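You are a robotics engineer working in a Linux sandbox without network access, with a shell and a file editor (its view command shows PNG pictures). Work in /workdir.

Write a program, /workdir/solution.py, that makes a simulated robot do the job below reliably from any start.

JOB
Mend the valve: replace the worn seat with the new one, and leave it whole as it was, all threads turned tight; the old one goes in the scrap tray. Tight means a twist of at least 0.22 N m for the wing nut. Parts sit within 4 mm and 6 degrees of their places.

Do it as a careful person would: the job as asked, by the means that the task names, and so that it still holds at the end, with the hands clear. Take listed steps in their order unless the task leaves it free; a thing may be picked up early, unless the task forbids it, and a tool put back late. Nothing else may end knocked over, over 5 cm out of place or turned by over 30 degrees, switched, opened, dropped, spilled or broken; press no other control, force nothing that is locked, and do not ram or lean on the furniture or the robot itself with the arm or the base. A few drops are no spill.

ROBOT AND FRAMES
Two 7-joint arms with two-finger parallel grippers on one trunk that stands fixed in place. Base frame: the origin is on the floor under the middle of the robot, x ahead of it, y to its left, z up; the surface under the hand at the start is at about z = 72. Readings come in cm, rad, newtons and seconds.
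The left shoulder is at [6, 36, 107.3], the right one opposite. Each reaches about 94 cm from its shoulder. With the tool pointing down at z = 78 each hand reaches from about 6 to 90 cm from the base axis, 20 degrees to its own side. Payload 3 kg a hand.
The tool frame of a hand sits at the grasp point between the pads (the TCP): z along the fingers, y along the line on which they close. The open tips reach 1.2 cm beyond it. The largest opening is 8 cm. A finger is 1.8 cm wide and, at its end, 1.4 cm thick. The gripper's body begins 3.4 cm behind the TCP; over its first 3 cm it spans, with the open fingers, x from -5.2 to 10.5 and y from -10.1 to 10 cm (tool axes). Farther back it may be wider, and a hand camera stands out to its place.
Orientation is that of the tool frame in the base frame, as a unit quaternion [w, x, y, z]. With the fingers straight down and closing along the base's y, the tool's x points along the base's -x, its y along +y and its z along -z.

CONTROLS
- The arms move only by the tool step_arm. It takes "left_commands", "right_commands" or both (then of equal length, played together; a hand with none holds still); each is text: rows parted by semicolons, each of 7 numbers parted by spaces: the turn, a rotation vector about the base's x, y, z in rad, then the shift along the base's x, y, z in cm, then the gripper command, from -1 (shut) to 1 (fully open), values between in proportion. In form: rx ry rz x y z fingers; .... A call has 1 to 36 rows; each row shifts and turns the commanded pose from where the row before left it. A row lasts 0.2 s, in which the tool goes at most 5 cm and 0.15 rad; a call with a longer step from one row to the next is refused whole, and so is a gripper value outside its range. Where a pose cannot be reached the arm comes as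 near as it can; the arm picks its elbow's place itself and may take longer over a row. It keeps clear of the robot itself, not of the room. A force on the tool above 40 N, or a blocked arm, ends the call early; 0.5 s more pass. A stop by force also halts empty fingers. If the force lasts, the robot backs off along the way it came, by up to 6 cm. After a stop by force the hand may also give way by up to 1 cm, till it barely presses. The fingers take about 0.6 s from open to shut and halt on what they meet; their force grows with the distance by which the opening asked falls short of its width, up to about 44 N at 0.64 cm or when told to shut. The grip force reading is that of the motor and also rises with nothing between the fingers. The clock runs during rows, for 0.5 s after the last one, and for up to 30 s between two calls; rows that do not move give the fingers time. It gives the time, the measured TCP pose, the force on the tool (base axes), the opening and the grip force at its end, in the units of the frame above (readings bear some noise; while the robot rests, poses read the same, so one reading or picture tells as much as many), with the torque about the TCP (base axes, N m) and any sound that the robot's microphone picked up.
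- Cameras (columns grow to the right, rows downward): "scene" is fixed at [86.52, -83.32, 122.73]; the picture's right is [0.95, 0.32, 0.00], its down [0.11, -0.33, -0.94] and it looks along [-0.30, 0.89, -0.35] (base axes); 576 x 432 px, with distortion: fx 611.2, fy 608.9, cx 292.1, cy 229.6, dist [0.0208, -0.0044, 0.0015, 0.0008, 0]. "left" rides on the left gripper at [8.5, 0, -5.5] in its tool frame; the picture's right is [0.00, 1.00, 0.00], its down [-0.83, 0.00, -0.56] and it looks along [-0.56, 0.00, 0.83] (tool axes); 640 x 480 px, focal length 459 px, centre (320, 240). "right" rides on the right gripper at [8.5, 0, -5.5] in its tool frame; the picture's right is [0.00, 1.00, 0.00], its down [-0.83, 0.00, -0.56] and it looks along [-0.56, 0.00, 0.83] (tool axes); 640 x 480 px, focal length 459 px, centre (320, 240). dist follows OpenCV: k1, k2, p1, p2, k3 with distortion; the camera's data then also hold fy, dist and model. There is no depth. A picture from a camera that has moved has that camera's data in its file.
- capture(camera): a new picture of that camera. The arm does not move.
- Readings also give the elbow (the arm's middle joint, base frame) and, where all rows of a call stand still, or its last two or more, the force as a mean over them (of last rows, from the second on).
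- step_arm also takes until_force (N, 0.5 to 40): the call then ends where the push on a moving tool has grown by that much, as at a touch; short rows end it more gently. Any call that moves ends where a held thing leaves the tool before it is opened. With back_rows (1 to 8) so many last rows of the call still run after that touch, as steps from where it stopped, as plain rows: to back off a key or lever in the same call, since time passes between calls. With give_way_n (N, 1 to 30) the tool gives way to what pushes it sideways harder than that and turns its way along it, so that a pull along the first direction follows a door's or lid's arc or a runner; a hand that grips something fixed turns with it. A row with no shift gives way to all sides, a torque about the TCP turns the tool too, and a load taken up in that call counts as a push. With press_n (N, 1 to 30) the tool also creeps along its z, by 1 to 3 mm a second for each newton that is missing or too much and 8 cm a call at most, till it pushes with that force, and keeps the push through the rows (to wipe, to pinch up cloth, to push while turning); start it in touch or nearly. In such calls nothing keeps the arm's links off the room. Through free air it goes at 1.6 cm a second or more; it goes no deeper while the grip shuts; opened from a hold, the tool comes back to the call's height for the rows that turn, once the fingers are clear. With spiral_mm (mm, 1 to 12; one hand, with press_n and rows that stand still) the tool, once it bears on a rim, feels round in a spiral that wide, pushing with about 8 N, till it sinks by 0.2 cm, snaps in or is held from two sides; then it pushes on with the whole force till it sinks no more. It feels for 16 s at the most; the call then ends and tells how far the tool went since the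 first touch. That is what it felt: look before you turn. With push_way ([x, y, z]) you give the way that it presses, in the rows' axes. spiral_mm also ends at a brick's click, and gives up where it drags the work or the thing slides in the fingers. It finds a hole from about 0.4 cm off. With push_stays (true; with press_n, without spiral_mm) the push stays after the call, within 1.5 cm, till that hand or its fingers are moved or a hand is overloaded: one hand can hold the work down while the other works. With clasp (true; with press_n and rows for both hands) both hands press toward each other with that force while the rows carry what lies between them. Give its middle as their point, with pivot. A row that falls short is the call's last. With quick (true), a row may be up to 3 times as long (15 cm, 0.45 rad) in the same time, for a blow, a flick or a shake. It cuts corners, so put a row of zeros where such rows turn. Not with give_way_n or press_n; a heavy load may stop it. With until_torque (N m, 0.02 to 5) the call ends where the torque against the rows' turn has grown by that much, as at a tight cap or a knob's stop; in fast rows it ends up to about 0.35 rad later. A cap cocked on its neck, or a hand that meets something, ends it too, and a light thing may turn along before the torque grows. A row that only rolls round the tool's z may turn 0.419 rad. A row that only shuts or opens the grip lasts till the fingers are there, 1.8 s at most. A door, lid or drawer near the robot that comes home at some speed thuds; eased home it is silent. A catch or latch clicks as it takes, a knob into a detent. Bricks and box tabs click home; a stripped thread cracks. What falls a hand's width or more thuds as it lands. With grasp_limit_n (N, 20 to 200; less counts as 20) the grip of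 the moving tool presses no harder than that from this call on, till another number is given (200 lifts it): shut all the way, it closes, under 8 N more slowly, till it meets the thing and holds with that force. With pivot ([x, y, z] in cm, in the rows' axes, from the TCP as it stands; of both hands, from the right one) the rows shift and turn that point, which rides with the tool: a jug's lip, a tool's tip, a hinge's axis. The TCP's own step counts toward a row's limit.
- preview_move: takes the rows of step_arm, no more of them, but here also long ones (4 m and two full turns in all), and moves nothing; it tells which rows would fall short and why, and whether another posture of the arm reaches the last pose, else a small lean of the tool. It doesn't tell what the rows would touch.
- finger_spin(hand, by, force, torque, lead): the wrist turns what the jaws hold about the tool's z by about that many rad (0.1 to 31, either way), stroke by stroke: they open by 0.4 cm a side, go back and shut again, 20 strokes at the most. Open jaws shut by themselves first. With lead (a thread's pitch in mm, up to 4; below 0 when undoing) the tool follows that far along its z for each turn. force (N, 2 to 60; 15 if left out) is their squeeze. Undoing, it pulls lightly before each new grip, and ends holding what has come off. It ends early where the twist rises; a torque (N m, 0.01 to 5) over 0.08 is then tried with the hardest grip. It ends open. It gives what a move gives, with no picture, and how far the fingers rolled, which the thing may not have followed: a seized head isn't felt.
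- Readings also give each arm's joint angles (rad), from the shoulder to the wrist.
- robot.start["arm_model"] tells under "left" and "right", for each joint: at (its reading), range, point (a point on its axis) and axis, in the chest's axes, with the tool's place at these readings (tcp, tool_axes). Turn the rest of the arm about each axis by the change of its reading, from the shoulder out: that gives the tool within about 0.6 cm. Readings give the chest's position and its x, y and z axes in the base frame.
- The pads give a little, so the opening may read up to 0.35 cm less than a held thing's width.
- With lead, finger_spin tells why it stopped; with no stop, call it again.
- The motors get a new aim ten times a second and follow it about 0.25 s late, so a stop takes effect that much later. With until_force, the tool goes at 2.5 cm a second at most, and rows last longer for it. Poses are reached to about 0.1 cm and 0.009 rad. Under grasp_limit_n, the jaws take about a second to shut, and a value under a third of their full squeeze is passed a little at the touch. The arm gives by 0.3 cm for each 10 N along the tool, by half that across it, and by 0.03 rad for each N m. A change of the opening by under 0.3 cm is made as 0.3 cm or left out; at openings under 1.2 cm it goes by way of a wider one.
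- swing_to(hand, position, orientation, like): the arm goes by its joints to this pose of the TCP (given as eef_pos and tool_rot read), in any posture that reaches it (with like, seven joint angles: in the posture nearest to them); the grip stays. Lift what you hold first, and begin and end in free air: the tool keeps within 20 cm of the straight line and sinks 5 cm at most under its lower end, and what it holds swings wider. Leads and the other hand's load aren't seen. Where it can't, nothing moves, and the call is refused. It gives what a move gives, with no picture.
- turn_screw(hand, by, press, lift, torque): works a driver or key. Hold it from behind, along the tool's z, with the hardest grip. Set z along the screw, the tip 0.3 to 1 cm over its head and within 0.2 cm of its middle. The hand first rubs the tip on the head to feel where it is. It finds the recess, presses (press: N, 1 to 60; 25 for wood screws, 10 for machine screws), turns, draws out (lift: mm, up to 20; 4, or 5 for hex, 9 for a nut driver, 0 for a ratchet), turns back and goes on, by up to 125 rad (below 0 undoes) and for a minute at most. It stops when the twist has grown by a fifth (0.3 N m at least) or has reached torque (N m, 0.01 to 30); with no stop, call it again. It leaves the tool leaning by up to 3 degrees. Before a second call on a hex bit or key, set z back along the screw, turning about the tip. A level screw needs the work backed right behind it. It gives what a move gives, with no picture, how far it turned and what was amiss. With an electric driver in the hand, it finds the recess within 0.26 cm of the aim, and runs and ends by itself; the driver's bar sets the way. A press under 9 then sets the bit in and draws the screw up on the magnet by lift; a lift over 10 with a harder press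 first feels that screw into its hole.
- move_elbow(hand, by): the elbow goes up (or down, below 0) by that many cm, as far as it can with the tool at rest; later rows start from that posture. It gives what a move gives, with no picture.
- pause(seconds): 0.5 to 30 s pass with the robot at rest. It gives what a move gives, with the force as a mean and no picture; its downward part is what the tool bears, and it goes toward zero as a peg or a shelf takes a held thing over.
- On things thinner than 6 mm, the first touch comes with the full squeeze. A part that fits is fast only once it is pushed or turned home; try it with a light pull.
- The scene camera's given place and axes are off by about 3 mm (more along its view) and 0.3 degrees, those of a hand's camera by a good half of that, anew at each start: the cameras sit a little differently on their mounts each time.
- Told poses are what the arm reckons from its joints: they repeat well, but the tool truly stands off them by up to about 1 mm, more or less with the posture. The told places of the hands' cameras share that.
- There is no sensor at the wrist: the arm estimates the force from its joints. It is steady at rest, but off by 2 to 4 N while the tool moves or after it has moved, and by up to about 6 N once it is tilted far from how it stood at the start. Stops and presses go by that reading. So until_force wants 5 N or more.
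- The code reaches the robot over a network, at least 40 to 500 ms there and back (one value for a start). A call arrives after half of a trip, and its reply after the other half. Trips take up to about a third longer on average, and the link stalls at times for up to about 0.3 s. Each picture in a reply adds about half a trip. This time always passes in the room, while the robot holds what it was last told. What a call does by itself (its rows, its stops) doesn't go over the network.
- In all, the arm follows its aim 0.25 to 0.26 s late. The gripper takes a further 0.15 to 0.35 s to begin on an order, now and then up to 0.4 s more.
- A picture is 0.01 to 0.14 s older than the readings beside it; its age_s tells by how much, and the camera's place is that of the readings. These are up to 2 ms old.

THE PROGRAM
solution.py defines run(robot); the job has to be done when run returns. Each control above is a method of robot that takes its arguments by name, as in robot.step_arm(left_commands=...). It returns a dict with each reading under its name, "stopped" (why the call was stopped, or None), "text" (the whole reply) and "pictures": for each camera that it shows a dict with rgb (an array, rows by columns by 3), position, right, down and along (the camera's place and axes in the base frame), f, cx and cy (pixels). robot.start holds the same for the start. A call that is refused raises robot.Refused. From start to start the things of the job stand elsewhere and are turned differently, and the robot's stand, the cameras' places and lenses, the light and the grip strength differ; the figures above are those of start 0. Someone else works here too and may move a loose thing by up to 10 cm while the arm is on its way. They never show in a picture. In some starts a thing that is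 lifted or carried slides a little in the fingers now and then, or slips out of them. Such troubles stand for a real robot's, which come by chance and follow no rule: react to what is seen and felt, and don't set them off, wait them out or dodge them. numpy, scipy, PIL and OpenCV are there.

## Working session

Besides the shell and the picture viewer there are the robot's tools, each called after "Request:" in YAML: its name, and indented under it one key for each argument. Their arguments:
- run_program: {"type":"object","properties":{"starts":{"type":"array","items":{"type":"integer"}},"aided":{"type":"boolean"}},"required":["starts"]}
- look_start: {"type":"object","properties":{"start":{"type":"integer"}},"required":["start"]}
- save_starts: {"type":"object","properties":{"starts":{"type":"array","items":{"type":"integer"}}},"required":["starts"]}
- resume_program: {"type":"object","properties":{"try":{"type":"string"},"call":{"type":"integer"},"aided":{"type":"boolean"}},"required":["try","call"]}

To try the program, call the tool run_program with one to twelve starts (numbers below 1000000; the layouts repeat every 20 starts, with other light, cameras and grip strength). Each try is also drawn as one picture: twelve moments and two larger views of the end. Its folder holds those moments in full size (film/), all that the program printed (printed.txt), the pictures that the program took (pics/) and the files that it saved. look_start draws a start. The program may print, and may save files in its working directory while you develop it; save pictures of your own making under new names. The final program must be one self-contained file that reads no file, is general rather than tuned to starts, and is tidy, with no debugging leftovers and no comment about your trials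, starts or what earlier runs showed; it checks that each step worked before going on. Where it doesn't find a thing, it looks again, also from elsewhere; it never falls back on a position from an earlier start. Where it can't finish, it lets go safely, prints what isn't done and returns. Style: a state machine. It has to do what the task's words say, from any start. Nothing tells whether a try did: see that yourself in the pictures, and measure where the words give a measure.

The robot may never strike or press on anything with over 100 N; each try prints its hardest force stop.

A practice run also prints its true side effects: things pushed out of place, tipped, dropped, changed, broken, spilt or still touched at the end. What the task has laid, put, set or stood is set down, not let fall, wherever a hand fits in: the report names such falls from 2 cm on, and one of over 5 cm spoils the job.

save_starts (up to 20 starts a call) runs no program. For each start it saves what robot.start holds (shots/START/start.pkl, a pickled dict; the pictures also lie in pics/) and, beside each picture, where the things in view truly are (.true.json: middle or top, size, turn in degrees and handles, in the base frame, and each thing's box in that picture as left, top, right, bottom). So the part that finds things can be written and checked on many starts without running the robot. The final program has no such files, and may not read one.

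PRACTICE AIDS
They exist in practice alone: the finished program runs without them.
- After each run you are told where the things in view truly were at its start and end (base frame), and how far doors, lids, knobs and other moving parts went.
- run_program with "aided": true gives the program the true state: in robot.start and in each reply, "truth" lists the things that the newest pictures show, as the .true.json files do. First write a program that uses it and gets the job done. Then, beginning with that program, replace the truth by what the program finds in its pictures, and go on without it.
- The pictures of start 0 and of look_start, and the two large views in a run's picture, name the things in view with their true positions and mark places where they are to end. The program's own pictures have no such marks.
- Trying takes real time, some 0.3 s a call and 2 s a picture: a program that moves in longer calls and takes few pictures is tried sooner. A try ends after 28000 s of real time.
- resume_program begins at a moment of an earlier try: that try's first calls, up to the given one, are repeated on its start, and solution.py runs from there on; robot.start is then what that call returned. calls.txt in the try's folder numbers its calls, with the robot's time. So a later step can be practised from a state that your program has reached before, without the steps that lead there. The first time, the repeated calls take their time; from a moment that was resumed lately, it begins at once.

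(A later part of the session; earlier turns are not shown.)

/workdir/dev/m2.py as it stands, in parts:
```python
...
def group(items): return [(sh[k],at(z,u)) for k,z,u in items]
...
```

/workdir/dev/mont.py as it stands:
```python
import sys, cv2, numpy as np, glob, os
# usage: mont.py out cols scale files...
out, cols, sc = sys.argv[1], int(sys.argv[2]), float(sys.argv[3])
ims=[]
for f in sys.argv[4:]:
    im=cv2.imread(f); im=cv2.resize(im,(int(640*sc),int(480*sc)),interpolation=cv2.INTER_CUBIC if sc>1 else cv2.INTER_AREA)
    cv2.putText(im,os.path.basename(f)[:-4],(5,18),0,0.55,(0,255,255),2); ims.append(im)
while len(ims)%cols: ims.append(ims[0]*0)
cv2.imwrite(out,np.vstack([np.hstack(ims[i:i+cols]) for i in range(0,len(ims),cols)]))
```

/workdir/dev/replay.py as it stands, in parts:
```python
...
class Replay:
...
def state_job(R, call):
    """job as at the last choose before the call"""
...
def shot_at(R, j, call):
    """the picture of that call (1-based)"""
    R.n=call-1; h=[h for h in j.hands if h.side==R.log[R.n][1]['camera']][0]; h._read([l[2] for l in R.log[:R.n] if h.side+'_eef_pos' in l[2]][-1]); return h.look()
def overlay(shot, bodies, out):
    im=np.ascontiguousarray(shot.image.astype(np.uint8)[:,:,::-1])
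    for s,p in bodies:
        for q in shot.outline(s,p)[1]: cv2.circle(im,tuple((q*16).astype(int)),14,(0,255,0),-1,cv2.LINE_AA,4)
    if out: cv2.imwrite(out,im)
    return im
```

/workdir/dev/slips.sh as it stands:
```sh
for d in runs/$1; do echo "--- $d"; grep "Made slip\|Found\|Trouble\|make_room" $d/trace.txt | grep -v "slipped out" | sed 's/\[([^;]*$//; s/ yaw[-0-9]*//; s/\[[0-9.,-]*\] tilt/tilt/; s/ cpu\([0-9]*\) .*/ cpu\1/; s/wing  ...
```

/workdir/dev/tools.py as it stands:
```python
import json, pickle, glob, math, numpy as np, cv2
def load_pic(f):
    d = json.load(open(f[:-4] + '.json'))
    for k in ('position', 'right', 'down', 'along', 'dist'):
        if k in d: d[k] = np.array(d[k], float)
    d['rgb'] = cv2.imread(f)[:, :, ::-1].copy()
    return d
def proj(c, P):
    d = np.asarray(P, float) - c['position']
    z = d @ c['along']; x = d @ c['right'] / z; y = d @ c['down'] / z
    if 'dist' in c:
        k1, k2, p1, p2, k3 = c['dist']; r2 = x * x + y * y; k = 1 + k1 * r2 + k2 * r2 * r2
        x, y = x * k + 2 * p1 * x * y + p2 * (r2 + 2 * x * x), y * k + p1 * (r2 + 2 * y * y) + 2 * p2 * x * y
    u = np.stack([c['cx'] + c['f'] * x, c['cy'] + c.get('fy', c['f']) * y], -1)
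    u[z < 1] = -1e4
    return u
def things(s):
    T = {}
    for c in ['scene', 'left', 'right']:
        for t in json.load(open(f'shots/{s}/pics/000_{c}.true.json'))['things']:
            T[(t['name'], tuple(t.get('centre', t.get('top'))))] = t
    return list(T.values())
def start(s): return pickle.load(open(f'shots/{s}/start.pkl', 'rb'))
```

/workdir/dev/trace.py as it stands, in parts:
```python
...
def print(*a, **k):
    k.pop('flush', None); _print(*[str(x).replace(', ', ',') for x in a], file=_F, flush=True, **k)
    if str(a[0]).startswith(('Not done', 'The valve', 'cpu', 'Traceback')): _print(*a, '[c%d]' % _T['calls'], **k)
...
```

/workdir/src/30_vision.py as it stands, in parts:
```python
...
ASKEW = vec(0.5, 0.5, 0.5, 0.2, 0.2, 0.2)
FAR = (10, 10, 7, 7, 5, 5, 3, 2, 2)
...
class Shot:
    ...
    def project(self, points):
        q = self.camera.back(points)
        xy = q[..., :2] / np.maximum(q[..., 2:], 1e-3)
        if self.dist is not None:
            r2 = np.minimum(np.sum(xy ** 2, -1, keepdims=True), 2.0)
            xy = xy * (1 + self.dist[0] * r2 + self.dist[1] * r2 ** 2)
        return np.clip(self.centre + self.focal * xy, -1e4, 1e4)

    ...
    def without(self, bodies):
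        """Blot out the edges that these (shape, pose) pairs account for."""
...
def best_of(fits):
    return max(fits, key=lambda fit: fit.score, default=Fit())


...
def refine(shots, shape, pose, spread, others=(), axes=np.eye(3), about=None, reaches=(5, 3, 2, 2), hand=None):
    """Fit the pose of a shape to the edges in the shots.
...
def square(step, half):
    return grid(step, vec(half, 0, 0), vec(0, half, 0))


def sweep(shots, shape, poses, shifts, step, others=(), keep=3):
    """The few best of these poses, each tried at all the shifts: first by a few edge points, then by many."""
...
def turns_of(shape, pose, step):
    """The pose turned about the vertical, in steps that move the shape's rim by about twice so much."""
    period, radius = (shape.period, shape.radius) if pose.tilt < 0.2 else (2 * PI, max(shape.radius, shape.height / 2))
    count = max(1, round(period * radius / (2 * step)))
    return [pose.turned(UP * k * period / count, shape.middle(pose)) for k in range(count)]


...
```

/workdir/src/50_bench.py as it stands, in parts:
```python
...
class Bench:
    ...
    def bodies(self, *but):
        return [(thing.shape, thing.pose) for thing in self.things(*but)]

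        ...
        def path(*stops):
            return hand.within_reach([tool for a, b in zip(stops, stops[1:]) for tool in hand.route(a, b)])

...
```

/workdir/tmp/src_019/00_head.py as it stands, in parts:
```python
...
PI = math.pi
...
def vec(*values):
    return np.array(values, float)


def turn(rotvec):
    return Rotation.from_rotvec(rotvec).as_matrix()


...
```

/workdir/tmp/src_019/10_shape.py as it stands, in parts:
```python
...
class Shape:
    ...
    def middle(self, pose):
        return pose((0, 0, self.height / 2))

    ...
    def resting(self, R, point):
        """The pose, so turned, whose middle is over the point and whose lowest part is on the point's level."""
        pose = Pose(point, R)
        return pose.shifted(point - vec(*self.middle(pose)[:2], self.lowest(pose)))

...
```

Request:
run_program:
  starts: [2,3,6,7,8,9,11,12,13,15,18,19]
  aided: true

```text
start 2: the program ran to its end; ended at 1053 s after 538 calls; force stops 0; side effects: none; picture: runs/021_start2/film.png
truly, at the start (base frame, cm): new seat middle [55.7, -16.2, 72.8], turned -113.0 degrees; valve barrel middle [70.6, -11.2, 79.0], turned -45.0 degrees; stem guide middle [70.6, -11.2, 82.0], turned -45.0 degrees; outlet cover middle [70.6, -11.2, 84.9], turned -45.0 degrees; wing nut middle [66.0, -6.6, 84.3], turned -45.0 degrees; wing nut middle [75.3, -15.9, 84.3], turned -45.0 degrees; scrap top [49.8, 4.0, 72.4], turned -56.0 degrees; scrap tray middle [49.8, 4.0, 73.2], turned -56.0 degrees
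truly, at the end (base frame, cm): new seat middle [70.6, -11.2, 77.3], turned -118.0 degrees; valve poppet middle [70.7, -11.2, 80.5], turned -47.0 degrees; valve barrel middle [70.6, -11.1, 79.0], turned 74.0 degrees; stem guide middle [70.6, -11.2, 81.7], turned 42.0 degrees; outlet cover middle [76.7, -35.6, 74.6], turned -15.0 degrees; wing nut middle [80.9, -27.1, 73.2], turned -27.0 degrees; wing nut middle [65.1, -26.2, 73.2], turned -95.0 degrees; worn seat middle [49.8, 4.3, 73.2], turned -66.0 degrees; scrap top [49.8, 4.0, 72.4], turned -56.0 degrees
Not done: the cover does not go home; the cover is not in its place; the first wing nut is not in its place; the second wing nut is not in its place. [c537]
cpu 158 s, clock 1053, calls 538, troubles 14 [c538]

start 3: the program ran to its end; ended at 1070 s after 247 calls; force stops 0; side effects: none; picture: runs/021_start3/film.png
truly, at the start (base frame, cm): new seat middle [61.5, 6.1, 72.8], turned 32.0 degrees; valve barrel middle [70.6, -4.2, 79.0], turned -45.0 degrees; stem guide middle [70.6, -4.2, 82.0], turned -45.0 degrees; outlet cover middle [70.6, -4.2, 84.9], turned -45.0 degrees; wing nut middle [66.0, 0.5, 84.3], turned -45.0 degrees; wing nut middle [75.3, -8.8, 84.3], turned -45.0 degrees; scrap top [52.7, 14.4, 72.4], turned -25.0 degrees; leaflet middle [80.1, 17.9, 85.3], turned -50.0 degrees; scrap tray middle [52.7, 14.4, 73.2], turned -25.0 degrees
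truly, at the end (base frame, cm): new seat middle [61.5, 6.1, 72.8], turned 32.0 degrees; valve barrel middle [70.6, -4.2, 79.0], turned -45.0 degrees; stem guide middle [70.6, -4.2, 82.0], turned -45.0 degrees; outlet cover middle [70.6, -4.2, 84.9], turned -45.0 degrees; wing nut middle [66.0, 0.5, 84.3], turned -45.0 degrees; wing nut middle [78.5, 0.9, 72.8], turned 28.0 degrees; scrap top [52.7, 14.4, 72.4], turned -25.0 degrees; scrap tray middle [52.7, 14.4, 73.2], turned -25.0 degrees
Not done: no hand can get at the second wing nut; the new seat is not in its place; the second wing nut is not in its place; the worn seat is not in the scrap tray. [c246]
cpu 982 s, clock 1070, calls 247, troubles 8 [c247]

start 6: the program ran to its end; ended at 988 s after 423 calls; force stops 0; side effects: none; picture: runs/021_start6/film.png
truly, at the start (base frame, cm): new seat middle [72.3, 6.4, 72.8], turned -169.0 degrees; valve barrel middle [70.6, -4.2, 79.0], turned -45.0 degrees; stem guide middle [70.6, -4.2, 82.0], turned -45.0 degrees; outlet cover middle [70.6, -4.2, 84.9], turned -45.0 degrees; wing nut middle [66.0, 0.5, 84.3], turned -45.0 degrees; wing nut middle [75.3, -8.8, 84.3], turned -45.0 degrees; scrap top [53.9, 0.3, 72.4], turned -83.0 degrees; scrap tray middle [53.9, 0.3, 73.2], turned -83.0 degrees
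truly, at the end (base frame, cm): new seat middle [70.7, -4.2, 77.3], turned -145.0 degrees; valve barrel middle [70.6, -4.1, 79.0], turned -45.0 degrees; stem guide middle [70.5, -4.1, 82.0], turned -47.0 degrees; outlet cover middle [70.7, -4.3, 84.9], turned -44.0 degrees; wing nut middle [66.0, 0.5, 84.3], turned 167.0 degrees; wing nut middle [75.3, -8.8, 84.3], turned 126.0 degrees; worn seat middle [53.9, 0.3, 73.2], turned -53.0 degrees; scrap top [53.9, 0.3, 72.4], turned -83.0 degrees
The valve has its new seat, both nuts are tight, and the worn seat is in the scrap tray. [c422]
cpu 29 s, clock 987, calls 423, troubles 4 [c423]

start 7: the program ran to its end; ended at 1222 s after 510 calls; force stops 0; side effects: none; picture: runs/021_start7/film.png
truly, at the start (base frame, cm): new seat middle [84.9, -1.7, 72.8], turned -144.0 degrees; valve barrel middle [74.2, -7.7, 79.0], turned -45.0 degrees; stem guide middle [74.2, -7.7, 82.0], turned -45.0 degrees; outlet cover middle [74.2, -7.7, 84.9], turned -45.0 degrees; wing nut middle [69.5, -3.0, 84.3], turned -45.0 degrees; wing nut middle [78.8, -12.4, 84.3], turned -45.0 degrees; scrap top [59.0, 11.7, 72.4], turned -57.0 degrees; scrap tray middle [59.0, 11.7, 73.2], turned -57.0 degrees; leaflet middle [91.7, 15.2, 85.3], turned -45.0 degrees
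truly, at the end (base frame, cm): new seat middle [74.2, -7.8, 77.3], turned 31.0 degrees; valve poppet middle [74.2, -7.8, 80.5], turned -159.0 degrees; valve barrel middle [74.2, -7.7, 79.0], turned -47.0 degrees; stem guide middle [74.1, -7.7, 82.0], turned -47.0 degrees; outlet cover middle [74.2, -7.7, 84.9], turned -45.0 degrees; wing nut middle [69.5, -3.0, 84.3], turned -25.0 degrees; wing nut middle [78.8, -12.4, 84.3], turned -49.0 degrees; worn seat middle [59.0, 11.5, 73.2], turned -57.0 degrees
The valve has its new seat, both nuts are tight, and the worn seat is in the scrap tray. [c509]
cpu 88 s, clock 1222, calls 510, troubles 6 [c510]

start 8: the program ran to its end; ended at 959 s after 467 calls; force stops 0; side effects: none; picture: runs/021_start8/film.png
truly, at the start (base frame, cm): new seat middle [70.7, -21.2, 72.8], turned -151.0 degrees; valve barrel middle [63.6, -11.2, 79.0], turned -45.0 degrees; stem guide middle [63.6, -11.2, 82.0], turned -45.0 degrees; outlet cover middle [63.6, -11.2, 84.9], turned -45.0 degrees; wing nut middle [58.9, -6.6, 84.3], turned -45.0 degrees; wing nut middle [68.2, -15.9, 84.3], turned -45.0 degrees; scrap top [48.7, -2.5, 72.4], turned -46.0 degrees; leaflet middle [82.0, 8.5, 85.3], turned -40.0 degrees
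truly, at the end (base frame, cm): valve barrel middle [63.6, -11.3, 79.0], turned -45.0 degrees; stem guide middle [63.6, -11.3, 82.0], turned -46.0 degrees; outlet cover middle [63.6, -11.2, 84.9], turned -45.0 degrees; wing nut middle [58.9, -6.6, 84.3], turned 149.0 degrees; wing nut middle [68.2, -15.9, 84.3], turned -50.0 degrees; worn seat middle [48.5, -2.6, 73.2], turned -27.0 degrees; scrap top [48.7, -2.5, 72.4], turned -46.0 degrees
The valve has its new seat, both nuts are tight, and the worn seat is in the scrap tray. [c466]
cpu 18 s, clock 959, calls 467, troubles 7 [c467]

start 9: the program ran to its end; ended at 887 s after 422 calls; force stops 0; side effects: none; picture: runs/021_start9/film.png
truly, at the start (base frame, cm): new seat middle [53.3, 49.3, 72.8], turned 66.0 degrees; valve barrel middle [62.9, 42.0, 79.0], turned 0.0 degrees; stem guide middle [62.9, 42.0, 82.0], turned 0.0 degrees; outlet cover middle [62.9, 42.0, 84.9], turned 0.0 degrees; wing nut middle [56.3, 42.0, 84.3], turned 0.0 degrees; wing nut middle [69.5, 42.0, 84.3], turned 0.0 degrees; scrap top [45.6, 29.6, 72.4], turned -34.0 degrees; leaflet middle [59.5, 69.2, 85.3], turned -3.0 degrees; scrap tray middle [45.6, 29.6, 73.2], turned -34.0 degrees
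truly, at the end (base frame, cm): valve barrel middle [62.9, 42.0, 79.0], turned 0.0 degrees; stem guide middle [62.9, 41.9, 82.0], turned -90.0 degrees; outlet cover middle [62.9, 41.9, 84.9], turned -1.0 degrees; wing nut middle [56.3, 42.0, 84.3], turned 53.0 degrees; wing nut middle [69.5, 42.0, 84.3], turned 13.0 degrees; worn seat middle [45.6, 29.5, 73.2], turned -39.0 degrees; scrap top [45.6, 29.6, 72.4], turned -34.0 degrees; scrap tray middle [45.6, 29.6, 73.2], turned -34.0 degrees
The valve has its new seat, both nuts are tight, and the worn seat is in the scrap tray. [c421]
cpu 18 s, clock 887, calls 422, troubles 3 [c422]

start 11: the program ran to its end; ended at 945 s after 433 calls; force stops 0; side effects: none; picture: runs/021_start11/film.png
truly, at the start (base frame, cm): new seat middle [65.3, -26.3, 72.8], turned -110.0 degrees; valve barrel middle [70.6, -11.2, 79.0], turned -45.0 degrees; stem guide middle [70.6, -11.2, 82.0], turned -45.0 degrees; outlet cover middle [70.6, -11.2, 84.9], turned -45.0 degrees; wing nut middle [66.0, -6.6, 84.3], turned -45.0 degrees; wing nut middle [75.3, -15.9, 84.3], turned -45.0 degrees; scrap top [63.2, 16.8, 72.4], turned -46.0 degrees; scrap tray middle [63.2, 16.8, 73.2], turned -46.0 degrees
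truly, at the end (base frame, cm): valve barrel middle [70.7, -11.2, 79.0], turned -45.0 degrees; stem guide middle [70.7, -11.3, 82.0], turned -46.0 degrees; outlet cover middle [70.6, -11.4, 84.9], turned -45.0 degrees; wing nut middle [66.0, -6.6, 84.3], turned 150.0 degrees; wing nut middle [75.3, -15.9, 84.3], turned 126.0 degrees; worn seat middle [63.6, 16.9, 73.2], turned -9.0 degrees; scrap top [63.2, 16.8, 72.4], turned -46.0 degrees
The valve has its new seat, both nuts are tight, and the worn seat is in the scrap tray. [c432]
cpu 21 s, clock 945, calls 433, troubles 6 [c433]

start 12: the program ran to its end; ended at 885 s after 443 calls; force stops 0; side effects: none; picture: runs/021_start12/film.png
truly, at the start (base frame, cm): new seat middle [67.0, -12.1, 72.8], turned 162.0 degrees; valve barrel middle [70.6, -4.2, 79.0], turned -45.0 degrees; stem guide middle [70.6, -4.2, 82.0], turned -45.0 degrees; outlet cover middle [70.6, -4.2, 84.9], turned -45.0 degrees; wing nut middle [66.0, 0.5, 84.3], turned -45.0 degrees; wing nut middle [75.3, -8.8, 84.3], turned -45.0 degrees; scrap top [49.9, 1.3, 72.4], turned -13.0 degrees; scrap tray middle [49.9, 1.3, 73.2], turned -13.0 degrees; leaflet middle [90.1, 5.8, 85.3], turned -55.0 degrees
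truly, at the end (base frame, cm): new seat middle [70.6, -4.2, 77.3], turned 118.0 degrees; valve barrel middle [70.6, -4.1, 79.0], turned -7.0 degrees; stem guide middle [70.6, -4.1, 82.0], turned -47.0 degrees; outlet cover middle [70.6, -4.2, 84.9], turned -45.0 degrees; wing nut middle [66.0, 0.5, 84.3], turned -22.0 degrees; wing nut middle [75.3, -8.8, 84.3], turned 136.0 degrees; worn seat middle [49.8, 1.3, 73.2], turned -14.0 degrees; scrap top [49.9, 1.3, 72.4], turned -13.0 degrees
The valve has its new seat, both nuts are tight, and the worn seat is in the scrap tray. [c442]
cpu 37 s, clock 885, calls 443, troubles 5 [c443]

start 13: the program ran to its end; ended at 819 s after 404 calls; force stops 0; side effects: none; picture: runs/021_start13/film.png
truly, at the start (base frame, cm): new seat middle [69.8, -17.7, 72.8], turned 130.0 degrees; valve barrel middle [70.6, -4.2, 79.0], turned -45.0 degrees; stem guide middle [70.6, -4.2, 82.0], turned -45.0 degrees; outlet cover middle [70.6, -4.2, 84.9], turned -45.0 degrees; wing nut middle [66.0, 0.5, 84.3], turned -45.0 degrees; wing nut middle [75.3, -8.8, 84.3], turned -45.0 degrees; scrap top [56.5, 5.6, 72.4], turned -45.0 degrees; scrap tray middle [56.5, 5.6, 73.2], turned -45.0 degrees; leaflet middle [85.8, 16.9, 85.3], turned -61.0 degrees
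truly, at the end (base frame, cm): new seat middle [70.6, -4.2, 77.3], turned 36.0 degrees; valve poppet middle [70.6, -4.2, 80.5], turned 114.0 degrees; valve barrel middle [70.7, -4.2, 79.0], turned -47.0 degrees; stem guide middle [70.7, -4.2, 82.0], turned -47.0 degrees; outlet cover middle [70.6, -4.2, 84.9], turned -45.0 degrees; wing nut middle [66.0, 0.5, 84.3], turned 19.0 degrees; wing nut middle [68.7, -10.8, 73.2], turned -63.0 degrees; worn seat middle [56.2, 5.3, 73.2], turned -54.0 degrees; scrap top [56.4, 5.5, 72.4], turned -46.0 degrees
Not done: no hand can get at the second wing nut; the second wing nut is not in its place; the first wing nut is not tight. [c403]
cpu 42 s, clock 818, calls 404, troubles 13 [c404]

start 15: the program ran to its end; ended at 1084 s after 491 calls; force stops 0; side effects: none; picture: runs/021_start15/film.png
truly, at the start (base frame, cm): new seat middle [75.0, -15.4, 72.8], turned -28.0 degrees; valve barrel middle [67.1, -7.7, 79.0], turned -45.0 degrees; stem guide middle [67.1, -7.7, 82.0], turned -45.0 degrees; outlet cover middle [67.1, -7.7, 84.9], turned -45.0 degrees; wing nut middle [62.4, -3.0, 84.3], turned -45.0 degrees; wing nut middle [71.8, -12.4, 84.3], turned -45.0 degrees; scrap top [51.4, -0.3, 72.4], turned -44.0 degrees
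truly, at the end (base frame, cm): valve barrel middle [67.1, -7.7, 79.0], turned -44.0 degrees; stem guide middle [67.0, -7.7, 82.0], turned -43.0 degrees; outlet cover middle [67.1, -7.7, 84.9], turned -44.0 degrees; wing nut middle [62.4, -3.0, 84.3], turned 171.0 degrees; wing nut middle [71.8, -12.4, 84.3], turned 135.0 degrees; worn seat middle [51.4, -0.1, 73.2], turned -34.0 degrees; scrap top [51.4, -0.3, 72.4], turned -44.0 degrees
The valve has its new seat, both nuts are tight, and the worn seat is in the scrap tray. [c490]
cpu 60 s, clock 1084, calls 491, troubles 4 [c491]

start 18: the program ran to its end; ended at 859 s after 408 calls; force stops 0; side effects: none; picture: runs/021_start18/film.png
truly, at the start (base frame, cm): new seat middle [79.0, -18.5, 72.8], turned -109.0 degrees; valve barrel middle [70.6, -4.2, 79.0], turned -45.0 degrees; stem guide middle [70.6, -4.2, 82.0], turned -45.0 degrees; outlet cover middle [70.6, -4.2, 84.9], turned -45.0 degrees; wing nut middle [66.0, 0.5, 84.3], turned -45.0 degrees; wing nut middle [75.3, -8.8, 84.3], turned -45.0 degrees; scrap top [57.3, 11.4, 72.4], turned -80.0 degrees; leaflet middle [84.7, 17.7, 85.3], turned -32.0 degrees; scrap tray middle [57.3, 11.4, 73.2], turned -80.0 degrees
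truly, at the end (base frame, cm): valve barrel middle [70.7, -4.2, 79.0], turned -15.0 degrees; stem guide middle [70.7, -4.1, 82.0], turned -46.0 degrees; outlet cover middle [70.7, -4.1, 84.9], turned -45.0 degrees; wing nut middle [66.0, 0.5, 84.3], turned 154.0 degrees; wing nut middle [75.3, -8.8, 84.3], turned 132.0 degrees; worn seat middle [57.1, 11.5, 73.2], turned 1.0 degrees; scrap top [57.3, 11.4, 72.4], turned -80.0 degrees
The valve has its new seat, both nuts are tight, and the worn seat is in the scrap tray. [c407]
cpu 15 s, clock 859, calls 408, troubles 5 [c408]

start 19: the program ran to its end; ended at 920 s after 455 calls; force stops 0; side effects: none; picture: runs/021_start19/film.png
truly, at the start (base frame, cm): new seat middle [78.9, -22.0, 72.8], turned 146.0 degrees; valve barrel middle [70.6, -11.2, 79.0], turned -45.0 degrees; stem guide middle [70.6, -11.2, 82.0], turned -45.0 degrees; outlet cover middle [70.6, -11.2, 84.9], turned -45.0 degrees; wing nut middle [66.0, -6.6, 84.3], turned -45.0 degrees; wing nut middle [75.3, -15.9, 84.3], turned -45.0 degrees; leaflet middle [84.1, 9.9, 85.3], turned -45.0 degrees; test cube middle [84.4, -53.2, 74.5], turned -48.0 degrees
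truly, at the end (base frame, cm): valve barrel middle [70.7, -11.2, 79.0], turned -32.0 degrees; stem guide middle [70.5, -11.2, 82.0], turned -46.0 degrees; outlet cover middle [70.5, -11.2, 84.9], turned -45.0 degrees; wing nut middle [66.0, -6.6, 84.3], turned 145.0 degrees; wing nut middle [75.3, -15.9, 84.3], turned 124.0 degrees; worn seat middle [53.4, 4.3, 73.2], turned 134.0 degrees
The valve has its new seat, both nuts are tight, and the worn seat is in the scrap tray. [c454]
cpu 20 s, clock 920, calls 455, troubles 6 [c455]
```

```bash
cd /workdir; cat runs/021_start*/trace.txt | grep -c "Made slip"; for s in 2 3 13; do bash dev/slips.sh "021_start$s"; done
```

```text
49
--- runs/021_start2
 1 SLIP stem guide to bench at row 4 of 11,foot [-9.8,5.2,12.7]
 1   F stem guide bench tilt0.0 uvz[-10.7,6.8,0.0] cpu0
 1 SLIP barrel to bench at row 8 of 13,foot [-14.3,7.7,10.8]
 1   F barrel bench tilt0.0 uvz[-25.8,10.3,0.0] cpu0
 1 SLIP poppet to bench at row 7 of 10,foot [-16.4,-15.2,7.1]
 1   F poppet bench tilt0.0 uvz[-16.5,-15.0,-0.0] cpu0
 1 SLIP new seat to valve at row 2 of 10,foot [-7.1,-14.0,10.4]
 1   F new seat bench tilt0.0 uvz[-7.6,-14.2,-0.0] cpu0
 1 SLIP stem guide to valve at row 7 of 18,foot [-8.2,5.2,16.0]
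 1   F stem guide bench tilt0.0 uvz[-7.9,9.2,0.0] cpu0
 3   T the cover does not go home.
 1   F stem guide askew tilt11.0 uvz[0.1,-0.1,9.4] cpu40
 1   F barrel valve tilt0.3 uvz[-0.1,-0.0,4.5] cpu1
 3   T the cover does not go home.
 1   T the stem guide was not found again.
 1   F stem guide askew tilt12.9 uvz[0.0,-0.1,9.4] cpu48
 1   F barrel valve tilt0.3 uvz[-0.1,0.0,4.4] cpu1
 1   T the stem guide is not where it was.
 1   F stem guide askew tilt7.6 uvz[-15.8,14.1,-0.2] cpu0
 1   T the cover does not go home.
--- runs/021_start3
 1   F second nut askew tilt138.9 uvz[1.5,11.4,2.6] cpu160
 1 == c81 t247 make_room second nut bench
 1   T no hand can get at the second nut.
 1   F second nut askew tilt137.7 uvz[2.3,11.2,2.6] cpu122
 1 == c108 t373 make_room second nut bench
 1   T no hand can get at the second nut.
 1   F second nut askew tilt138.9 uvz[2.2,11.2,2.6] cpu129
 1 == c135 t503 make_room second nut bench
 1   F second nut askew tilt111.7 uvz[2.6,11.6,2.1] cpu137
 1 == c162 t640 make_room second nut bench
 1   F second nut askew tilt137.8 uvz[2.2,11.2,2.6] cpu153
 1 == c189 t779 make_room second nut bench
 1   F second nut askew tilt137.7 uvz[1.4,11.3,2.7] cpu139
 1 == c216 t911 make_room second nut bench
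 1   F second nut askew tilt136.6 uvz[2.3,11.2,2.6] cpu135
 1 == c243 t1045 make_room second nut bench
--- runs/021_start13
 1 SLIP second nut to bench at row 6 of 16,foot [3.5,-5.2,15.3]
 1   F second nut bench tilt0.0 uvz[3.3,-6.1,-0.0] cpu0
 1 SLIP poppet to bench at row 6 of 12,foot [-13.2,4.0,11.9]
 1   F poppet askew tilt103.1 uvz[-13.0,5.7,1.9] cpu18
 1   F poppet bench tilt0.0 uvz[-12.2,10.0,0.0] cpu0
 1 SLIP new seat to valve at row 6 of 10,foot [3.6,-4.1,13.0]
 1   F new seat bench tilt0.0 uvz[2.1,-10.8,-0.0] cpu0
 1 SLIP stem guide to valve at row 7 of 12,foot [-6.5,-10.0,16.0]
 1   F stem guide bench tilt0.0 uvz[-5.8,-8.6,-0.0] cpu0
 1 SLIP cover to valve at row 3 of 14,foot [23.1,-10.0,14.3]
 1   F cover bench tilt0.0 uvz[23.3,-10.1,-0.0] cpu1
 1 == c372 t772 make_room second nut valve
 1   T no hand can get at the second nut.
 1   F second nut askew tilt8.2 uvz[3.5,-5.9,-0.1] cpu1
 1 == c377 t780 make_room second nut bench
 1   T no hand can get at the second nut.
 1   F second nut bench tilt0.0 uvz[3.4,-6.1,-0.0] cpu0
 1 == c382 t786 make_room second nut valve
 1   F second nut bench tilt0.0 uvz[3.4,-6.1,-0.0] cpu0
 1 == c387 t792 make_room second nut valve
 1 == c392 t800 make_room second nut valve
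 1 == c397 t806 make_room second nut valve
 1 == c402 t812 make_room second nut valve
```

```bash
cd /workdir && awk '/slipped out/,/Found/' runs/021_start3/trace.txt | cut -c1-190 | grep -v "^      c" | head -18; ls runs/021_start3/ov* | sed -n 6,26p | tr '\n' ' '; python3 dev/mont.py tmp/m.jpg 2 0.8 $(ls runs/021_start3/ov*_c81.jpg | tail -2) $(ls runs/021_start3/ov*_c5[0-9].jpg runs/021_start3/ov*_c6[0-9].jpg | head -2)
```

```text
Trouble: the second wing nut slipped out of the fingers.
== c55 t132 draw_back second wing nut bench
== c57 t136 choose second wing nut bench
== c57 t136 seek second wing nut bench
    search c61 2 shots 0.30 [72.46,1.38,72.06] yaw146 tilt0.0
    search c63 1 shots 0.29 [89.64,-1.49,72.06] yaw40 tilt0.0
    search c63 1 shots 0.28 [81.39,1.65,72.95] yaw-101 tilt92.7
    search c65 1 shots 0.31 [72.64,1.29,72.06] yaw143 tilt0.0
    search c65 1 shots 0.34 [79.02,-0.64,72.95] yaw-160 tilt88.5
    search c67 1 shots 0.34 [108.08,-22.33,72.06] yaw-6 tilt0.0
    search c67 1 shots 0.30 [104.57,-21.82,72.95] yaw-4 tilt88.1
    search c69 1 shots 0.29 [77.0,0.53,72.06] yaw36 tilt0.0
    search c69 1 shots 0.38 [78.72,-0.06,72.95] yaw-154 tilt97.7
    search c71 1 shots 0.29 [76.42,0.61,72.06] yaw35 tilt0.0
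    search c71 1 shots 0.49 [79.19,0.01,72.95] yaw-146 tilt108.8
    search c73 1 shots 0.26 [54.15,7.55,72.06] yaw22 tilt0.0
    search c73 1 shots 0.27 [59.06,6.56,72.95] yaw62 tilt93.4
    search c75 1 shots 0.25 [75.59,-11.63,72.06] yaw49 tilt0.0
runs/021_start3/ov006_c9.jpg runs/021_start3/ov007_c9.jpg runs/021_start3/ov008_c17.jpg runs/021_start3/ov009_c61.jpg runs/021_start3/ov010_c63.jpg runs/021_start3/ov011_c63.jpg runs/021_start3/ov012_c65.jpg runs/021_start3/ov013_c65.jpg runs/021_start3/ov014_c67.jpg runs/021_start3/ov015_c67.jpg runs/021_start3/ov016_c69.jpg runs/021_start3/ov017_c69.jpg runs/021_start3/ov018_c71.jpg runs/021_start3/ov019_c71.jpg runs/021_start3/ov020_c73.jpg runs/021_start3/ov021_c73.jpg runs/021_start3/ov022_c75.jpg runs/021_start3/ov023_c75.jpg runs/021_start3/ov024_c77.jpg runs/021_start3/ov025_c77.jpg runs/021_start3/ov026_c81.jpg ls: cannot access 'runs/021_start3/ov*_c5[0-9].jpg': No such file or directory
```

View /workdir/tmp/m.jpg

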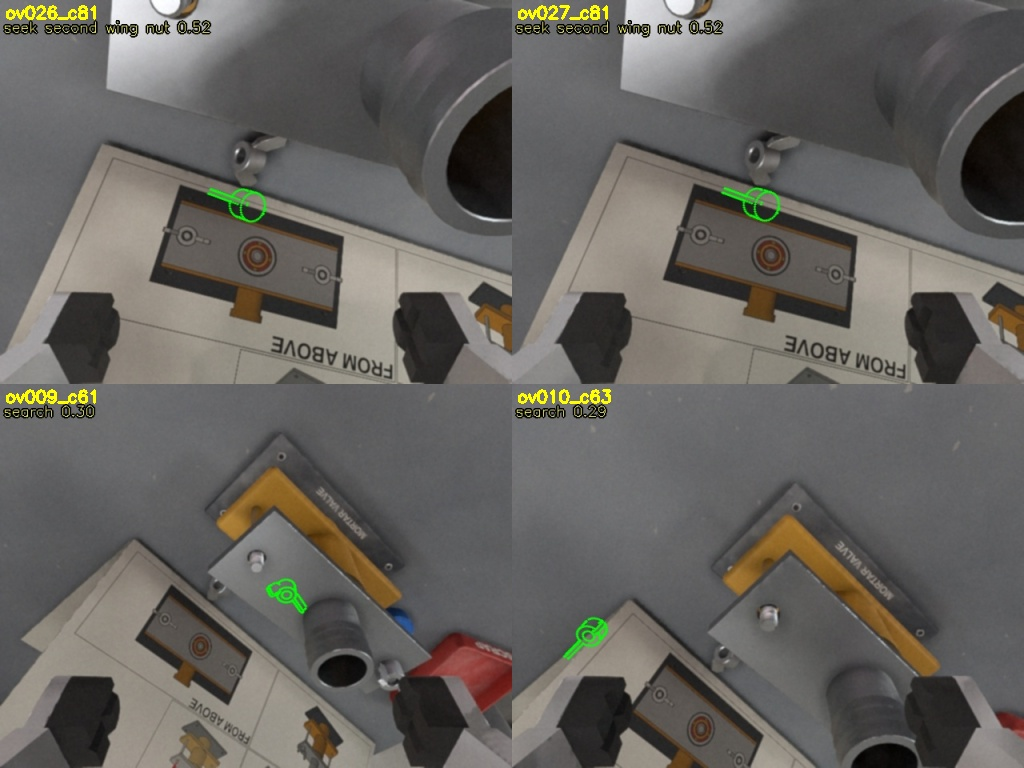

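```bash
cd /workdir && grep -h "Found: .*nut askew" runs/0[12]*/trace.txt | grep -o "\[(.*" | sort | uniq | head -12; grep -n "Found: stem guide" runs/021_start2/trace.txt | cut -c1-170; awk '/Made slip: stem guide to valve/,/Found/' runs/021_start2/trace.txt | grep "search\|==" | cut -c1-100
```

```text
[([49.0,-8.6,72.9],-159.0,90),([59.7,-13.8,73.2],-3.0,0)]
[([50.0,-6.1,72.9],2.0,90),([59.7,-13.8,73.2],-3.0,0)]
[([50.5,-9.6,72.9],-166.0,90),([59.7,-13.8,73.2],-3.0,0)]
[([51.9,-15.5,72.9],11.0,90),([59.7,-13.8,73.2],-3.0,0)]
[([52.1,-15.5,72.9],10.0,90),([59.7,-13.8,73.2],-3.0,0)]
[([52.2,-15.4,72.9],10.0,90),([59.7,-13.8,73.2],-3.0,0)]
[([52.3,-15.4,72.9],12.0,90),([59.7,-13.8,73.2],-3.0,0)]
[([52.4,-15.3,72.9],9.0,90),([59.7,-13.8,73.2],-3.0,0)]
[([52.5,-15.4,72.9],10.0,90),([59.7,-13.8,73.2],-3.0,0)]
[([52.5,-15.4,72.9],11.0,90),([59.7,-13.8,73.2],-3.0,0)]
[([62.4,-3.0,84.3],165.0,0),([57.8,-14.8,72.9],-77.0,90)]
[([62.4,-3.0,84.3],165.0,0),([68.3,-32.4,72.9],-76.0,90)]
178:Found: stem guide bench [67.89,1.19,72.02] yaw-37 tilt0.0 uvz[-10.7,6.8,0.0] cpu0 [67.9,1.2,73.1] [([67.8,1.1,73.0],-35.0,0)]
376:Found: stem guide bench [71.6,0.88,72.02] yaw-118 tilt0.0 uvz[-7.9,9.2,0.0] cpu0 [71.6,0.9,73.1] [([71.5,0.8,73.0],-31.0,180)]
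481:Found: stem guide askew [70.67,-11.34,81.44] yaw-49 tilt11.0 uvz[0.1,-0.1,9.4] cpu40 [70.7,-11.1,82.5] [([70.6,-11.2,81.7],50.0,180)]
637:Found: stem guide askew [70.64,-11.27,81.47] yaw-31 tilt12.9 uvz[0.0,-0.1,9.4] cpu48 [70.7,-11.0,82.5] [([70.6,-11.2,81.7],61.0,180)]
686:Found: stem guide askew [69.49,9.94,71.86] yaw-35 tilt7.6 uvz[-15.8,14.1,-0.2] cpu0 [69.6,9.9,72.9] [([68.8,10.0,73.0],58.0,180)]
== c261 t518 draw_back stem guide valve
== c263 t522 choose stem guide valve
== c263 t522 seek stem guide valve
    search c267 1 shots 0.71 [71.93,1.05,72.02] yaw68 tilt0.0
```

```bash
cd /workdir && cat > tmp/t3.py <<'E'
import sys,time; sys.path.insert(0,'dev')
exec(open('dev/replay.py').read())
def both(run,call,name,calls,p):
    R=Replay(run); j=state_job(R,call); b=j.bench; part=[x for x in b.parts if x.name==name][0]; part.pose=None
    shots=[shot_at(R,j,c).without(b.bodies(part)) for c in calls]
    out=[]; ims=[]
    for tilt in (0,PI):
        poses=turns_of(part.shape,part.shape.resting(turn((tilt,0,0)),vec(*p,b.level)),0.15)
        f=best_of(refine(shots,part.shape,q,ASKEW*(1,1,.1,.1,.1,1),b.bodies(),reaches=FAR) for q in sweep(shots,part.shape,poses,square(0.15,1),0.15,b.bodies()))
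        out.append((round(f.score,2),np.round(part.shape.middle(f.pose),2).tolist(),round(f.pose.tilt,2)))
        for s in shots:
            c=s.project(part.shape.middle(f.pose)).astype(int); im=overlay(s,[(part.shape,f.pose)],None); im=np.pad(im,((90,90),(90,90),(0,0)))[c[1]:c[1]+180,c[0]:c[0]+180]; ims.append(cv2.resize(im,None,fx=1.5,fy=1.5))
    print(run,name,out); return np.hstack(ims)
import re
rows=[]
for run in sorted(glob.glob('runs/021_start*'))+sorted(glob.glob('runs/019_start*')):
    L=open(run+'/trace.txt').read().split('\n')
    for i,l in enumerate(L):
        m=re.match(r'Found: (stem guide|new seat) bench \[([-\d.]+),([-\d.]+)',l)
        if m:
            k=max(x for x in range(i) if ' seek ' in L[x] and L[x].startswith('==')); c=int(L[k].split()[1][1:])
            R=Replay(run[5:]); caps=[x+1 for x in R.pic if x+1>c][:2]
            rows.append((m.group(1),run,both(run[5:],c,m.group(1),caps,(float(m.group(2)),float(m.group(3))))))
g=[r[2] for r in rows if r[1].endswith('021_start2')]
cv2.imwrite('tmp/m.jpg',np.vstack(g))
E
python3 tmp/t3.py
```

```text
021_start11 stem guide [(np.float64(0.89), [63.41, -16.55, 73.02], 0.0), (np.float64(0.78), [63.44, -16.57, 73.1], 3.14)]
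021_start11 stem guide [(np.float64(0.87), [63.77, -16.29, 73.05], 0.01), (np.float64(0.72), [63.74, -16.4, 73.07], 3.14)]
021_start13 new seat [(np.float64(0.91), [64.51, -13.26, 72.82], 0.0), (np.float64(0.76), [64.49, -13.23, 72.81], 3.14)]
021_start13 stem guide [(np.float64(0.89), [60.48, -6.11, 73.03], 0.0), (np.float64(0.79), [60.46, -6.09, 73.08], 3.14)]
021_start15 new seat [(np.float64(0.83), [88.6, -14.94, 72.86], 0.0), (np.float64(0.87), [88.49, -14.93, 72.82], 3.14)]
021_start15 new seat [(np.float64(0.78), [85.41, -17.9, 72.92], 0.0), (np.float64(0.87), [85.38, -17.91, 72.83], 3.14)]
021_start19 new seat [(np.float64(0.76), [80.23, -2.96, 72.83], 0.0), (np.float64(0.84), [80.19, -2.99, 72.79], 3.14)]
021_start2 stem guide [(np.float64(0.89), [67.89, 1.19, 73.01], 0.0), (np.float64(0.73), [67.77, 1.19, 73.04], 3.13)]
021_start2 new seat [(np.float64(0.93), [55.34, -15.83, 72.79], 0.0), (np.float64(0.87), [55.31, -15.85, 72.74], 3.14)]
021_start2 stem guide [(np.float64(0.73), [71.63, 0.95, 73.1], 0.0), (np.float64(0.81), [71.57, 0.86, 73.04], 3.14)]
021_start6 stem guide [(np.float64(0.88), [64.65, 13.69, 73.06], 0.0), (np.float64(0.73), [64.67, 13.56, 73.08], 3.14)]
021_start7 new seat [(np.float64(0.84), [78.53, 4.12, 72.83], 0.01), (np.float64(0.76), [78.5, 4.23, 72.83], 3.14)]
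021_start8 new seat [(np.float64(0.93), [70.37, -21.05, 72.82], 0.0), (np.float64(0.84), [70.34, -21.05, 72.78], 3.14)]
019_start0 stem guide [(np.float64(0.89), [43.98, -8.04, 73.0], 0.01), (np.float64(0.76), [43.98, -8.18, 73.02], 3.13)]
019_start1 stem guide [(np.float64(0.84), [61.79, -9.94, 73.05], 0.0), (np.float64(0.7), [61.78, -10.06, 73.06], 3.14)]
019_start1 new seat [(np.float64(0.93), [60.84, 4.09, 72.79], 0.0), (np.float64(0.72), [61.05, 3.97, 72.84], 3.14)]
019_start1 stem guide [(np.float64(0.89), [65.0, -8.08, 73.04], 0.0), (np.float64(0.73), [65.05, -8.14, 73.08], 3.14)]
019_start10 stem guide [(np.float64(0.9), [79.69, -19.01, 73.06], 0.0), (np.float64(0.76), [79.57, -19.02, 73.06], 3.14)]
019_start18 stem guide [(np.float64(0.65), [66.58, -19.86, 73.05], 0.0), (np.float64(0.54), [66.47, -19.9, 73.07], 3.14)]
019_start3 stem guide [(np.float64(0.84), [58.52, -7.13, 73.08], 0.0), (np.float64(0.76), [58.4, -7.22, 73.06], 3.13)]
019_start4 new seat [(np.float64(0.76), [72.15, -8.36, 72.79], 0.0), (np.float64(0.75), [72.1, -8.46, 72.77], 3.14)]
019_start4 new seat [(np.float64(0.82), [72.16, -8.61, 72.79], 0.0), (np.float64(0.79), [72.15, -8.65, 72.77], 3.14)]
019_start4 new seat [(np.float64(0.84), [72.97, -9.62, 72.79], 0.0), (np.float64(0.79), [72.98, -9.66, 72.77], 3.14)]
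019_start4 stem guide [(np.float64(0.85), [44.57, -17.75, 73.05], 0.01), (np.float64(0.69), [44.52, -17.84, 73.04], 3.13)]
019_start5 stem guide [(np.float64(0.85), [81.2, -25.55, 72.98], 0.01), (np.float64(0.71), [81.15, -25.65, 73.03], 3.14)]
019_start5 stem guide [(np.float64(0.89), [81.14, -25.52, 72.93], 0.0), (np.float64(0.69), [81.04, -25.63, 73.02], 3.13)]
019_start8 stem guide [(np.float64(0.9), [56.52, 2.94, 73.04], 0.0), (np.float64(0.74), [56.43, 2.87, 73.05], 3.14)]
```

View /workdir/tmp/m.jpg

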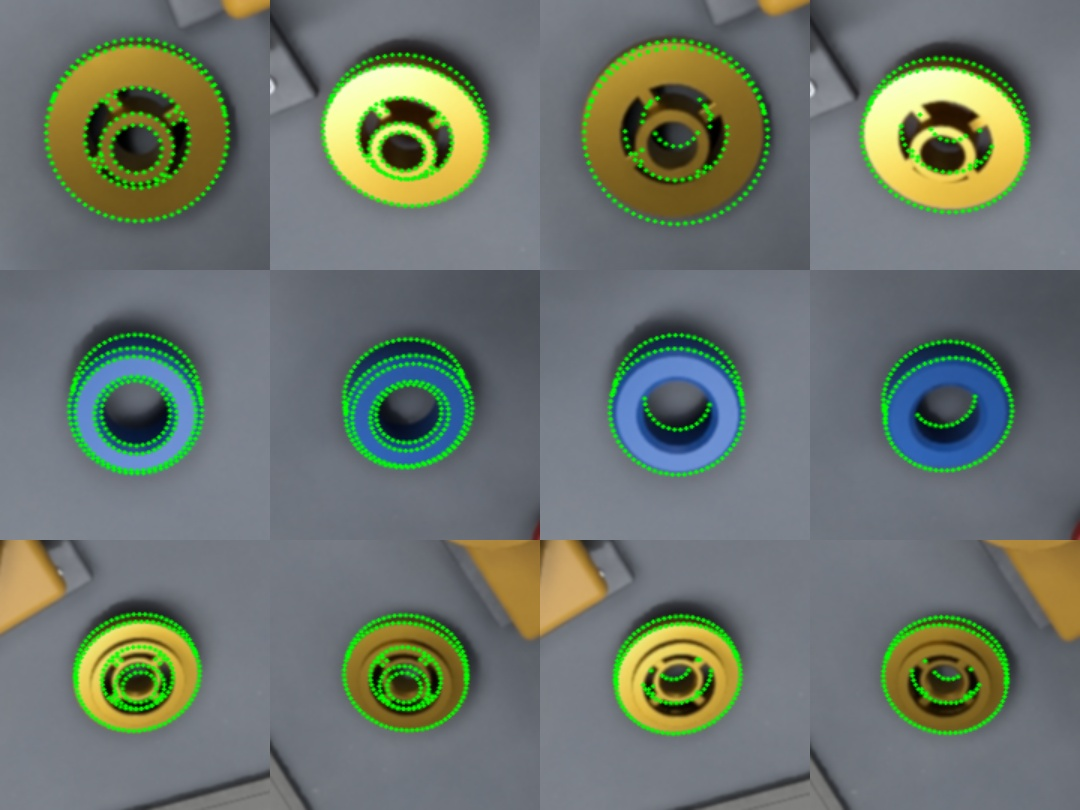

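```bash
cd /workdir && grep -H "Found: \(new\|worn\) seat" runs/021_start*/trace.txt runs/019_start*/trace.txt| sed 's/runs.//; s/.trace.txt:Found://; s/\[[0-9.,-]*\] yaw[-0-9]* //; s/ cpu[0-9]* \[[0-9.,-]*\]//' ; grep -h "Made slip: \(new\|worn\)" runs/021_start1[59]/trace.txt
python3 - <<'E'
s=open('/workdir/tmp/t3.py').read().replace("g=[r[2] for r in rows if r[1].endswith('021_start2')]","g=[r[2] for r in rows if r[1][-11:] in ('021_start15','021_start19') and 'seat' in r[0]]").replace("sorted(glob.glob('runs/021_start*'))+sorted(glob.glob('runs/019_start*'))","['runs/021_start15','runs/021_start19']").replace("overlay(s,[(part.shape,f.pose)],None)","overlay(s,[(part.shape,f.pose)][:tilt==0],None)")
open('/workdir/tmp/t4.py','w').write(s)
E
python3 tmp/t4.py >/dev/null
```

```text
021_start11 worn seat bench tilt0.0 uvz[-17.5,10.0,0.0] [([65.3,8.3,72.8],-46.0,0)]
021_start13 new seat bench tilt0.0 uvz[2.1,-10.8,-0.0] [([64.5,-13.2,72.8],56.0,0)]
021_start15 new seat bench tilt0.0 uvz[20.2,9.8,-0.0] [([88.4,-14.9,72.8],-151.0,180)]
021_start15 new seat bench tilt0.0 uvz[20.1,5.6,-0.0] [([85.4,-17.9,72.8],-143.0,180)]
021_start15 new seat valve tilt0.5 uvz[-0.1,0.1,4.7] [([67.1,-7.6,77.3],-174.0,180)]
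021_start19 worn seat bench tilt0.0 uvz[-13.2,-0.5,0.0] [([60.9,-2.3,72.8],165.0,180)]
021_start19 new seat bench tilt0.0 uvz[0.9,12.5,0.0] [([80.1,-3.0,72.8],133.0,180)]
021_start2 new seat bench tilt0.0 uvz[-7.6,-14.2,-0.0] [([55.3,-15.9,72.8],-113.0,0)]
021_start6 worn seat askew tilt0.6 uvz[-2.7,-1.3,4.5] [([67.8,-3.1,77.3],-33.0,0)]
021_start7 new seat bench tilt0.0 uvz[-5.3,11.6,0.0] [([78.6,4.2,72.8],-140.0,0)]
021_start7 new seat askew tilt24.6 uvz[4.1,-17.7,0.9] [([64.4,-23.3,73.6],93.0,25)]
021_start8 new seat bench tilt0.0 uvz[11.7,-2.1,-0.0] [([70.4,-21.0,72.8],-152.0,0)]
021_start8 new seat askew tilt32.7 uvz[3.2,17.5,1.2] [([77.9,-1.6,74.0],-164.0,43)]
021_start9 worn seat bench tilt0.0 uvz[-10.0,-6.9,-0.0] [([52.9,35.0,72.8],-16.0,0)]
019_start0 worn seat bench tilt0.0 uvz[-18.5,11.8,0.0] [([62.4,6.7,72.8],30.0,180)]
019_start1 worn seat askew tilt6.2 uvz[-2.0,-1.2,4.7] [([68.3,-3.5,77.5],-47.0,6)]
019_start1 new seat bench tilt0.0 uvz[-12.9,-1.2,0.0] [([60.7,4.1,72.8],-6.0,0)]
019_start10 worn seat tray tilt0.4 uvz[-17.1,-3.9,0.3] [([55.8,5.2,73.2],-77.0,0)]
019_start3 worn seat askew tilt0.7 uvz[-13.8,-0.2,1.6] [([60.8,5.5,74.4],-27.0,0)]
019_start4 new seat bench tilt0.0 uvz[-6.0,8.1,0.0] [([72.1,-8.4,72.8],-27.0,0)]
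019_start4 new seat bench tilt0.0 uvz[-5.8,7.9,0.0] [([72.1,-8.6,72.8],-27.0,0)]
019_start4 new seat bench tilt0.0 uvz[-4.5,7.7,0.0] [([72.9,-9.7,72.8],-27.0,0)]
019_start8 worn seat bench tilt0.0 uvz[3.1,-7.3,-0.0] [([60.5,-18.6,72.8],-161.0,0)]
019_start8 new seat askew tilt0.4 uvz[2.2,-2.9,4.5] [([63.0,-14.9,77.3],-100.0,0)]
Made slip: new seat to bench at row 5 of 19,foot [8.1,0.8,14.5]
Made slip: worn seat to tray at row 7 of 11,foot [-14.3,-0.6,12.1]
Made slip: new seat to bench at row 8 of 15,foot [0.2,3.9,14.5]
```

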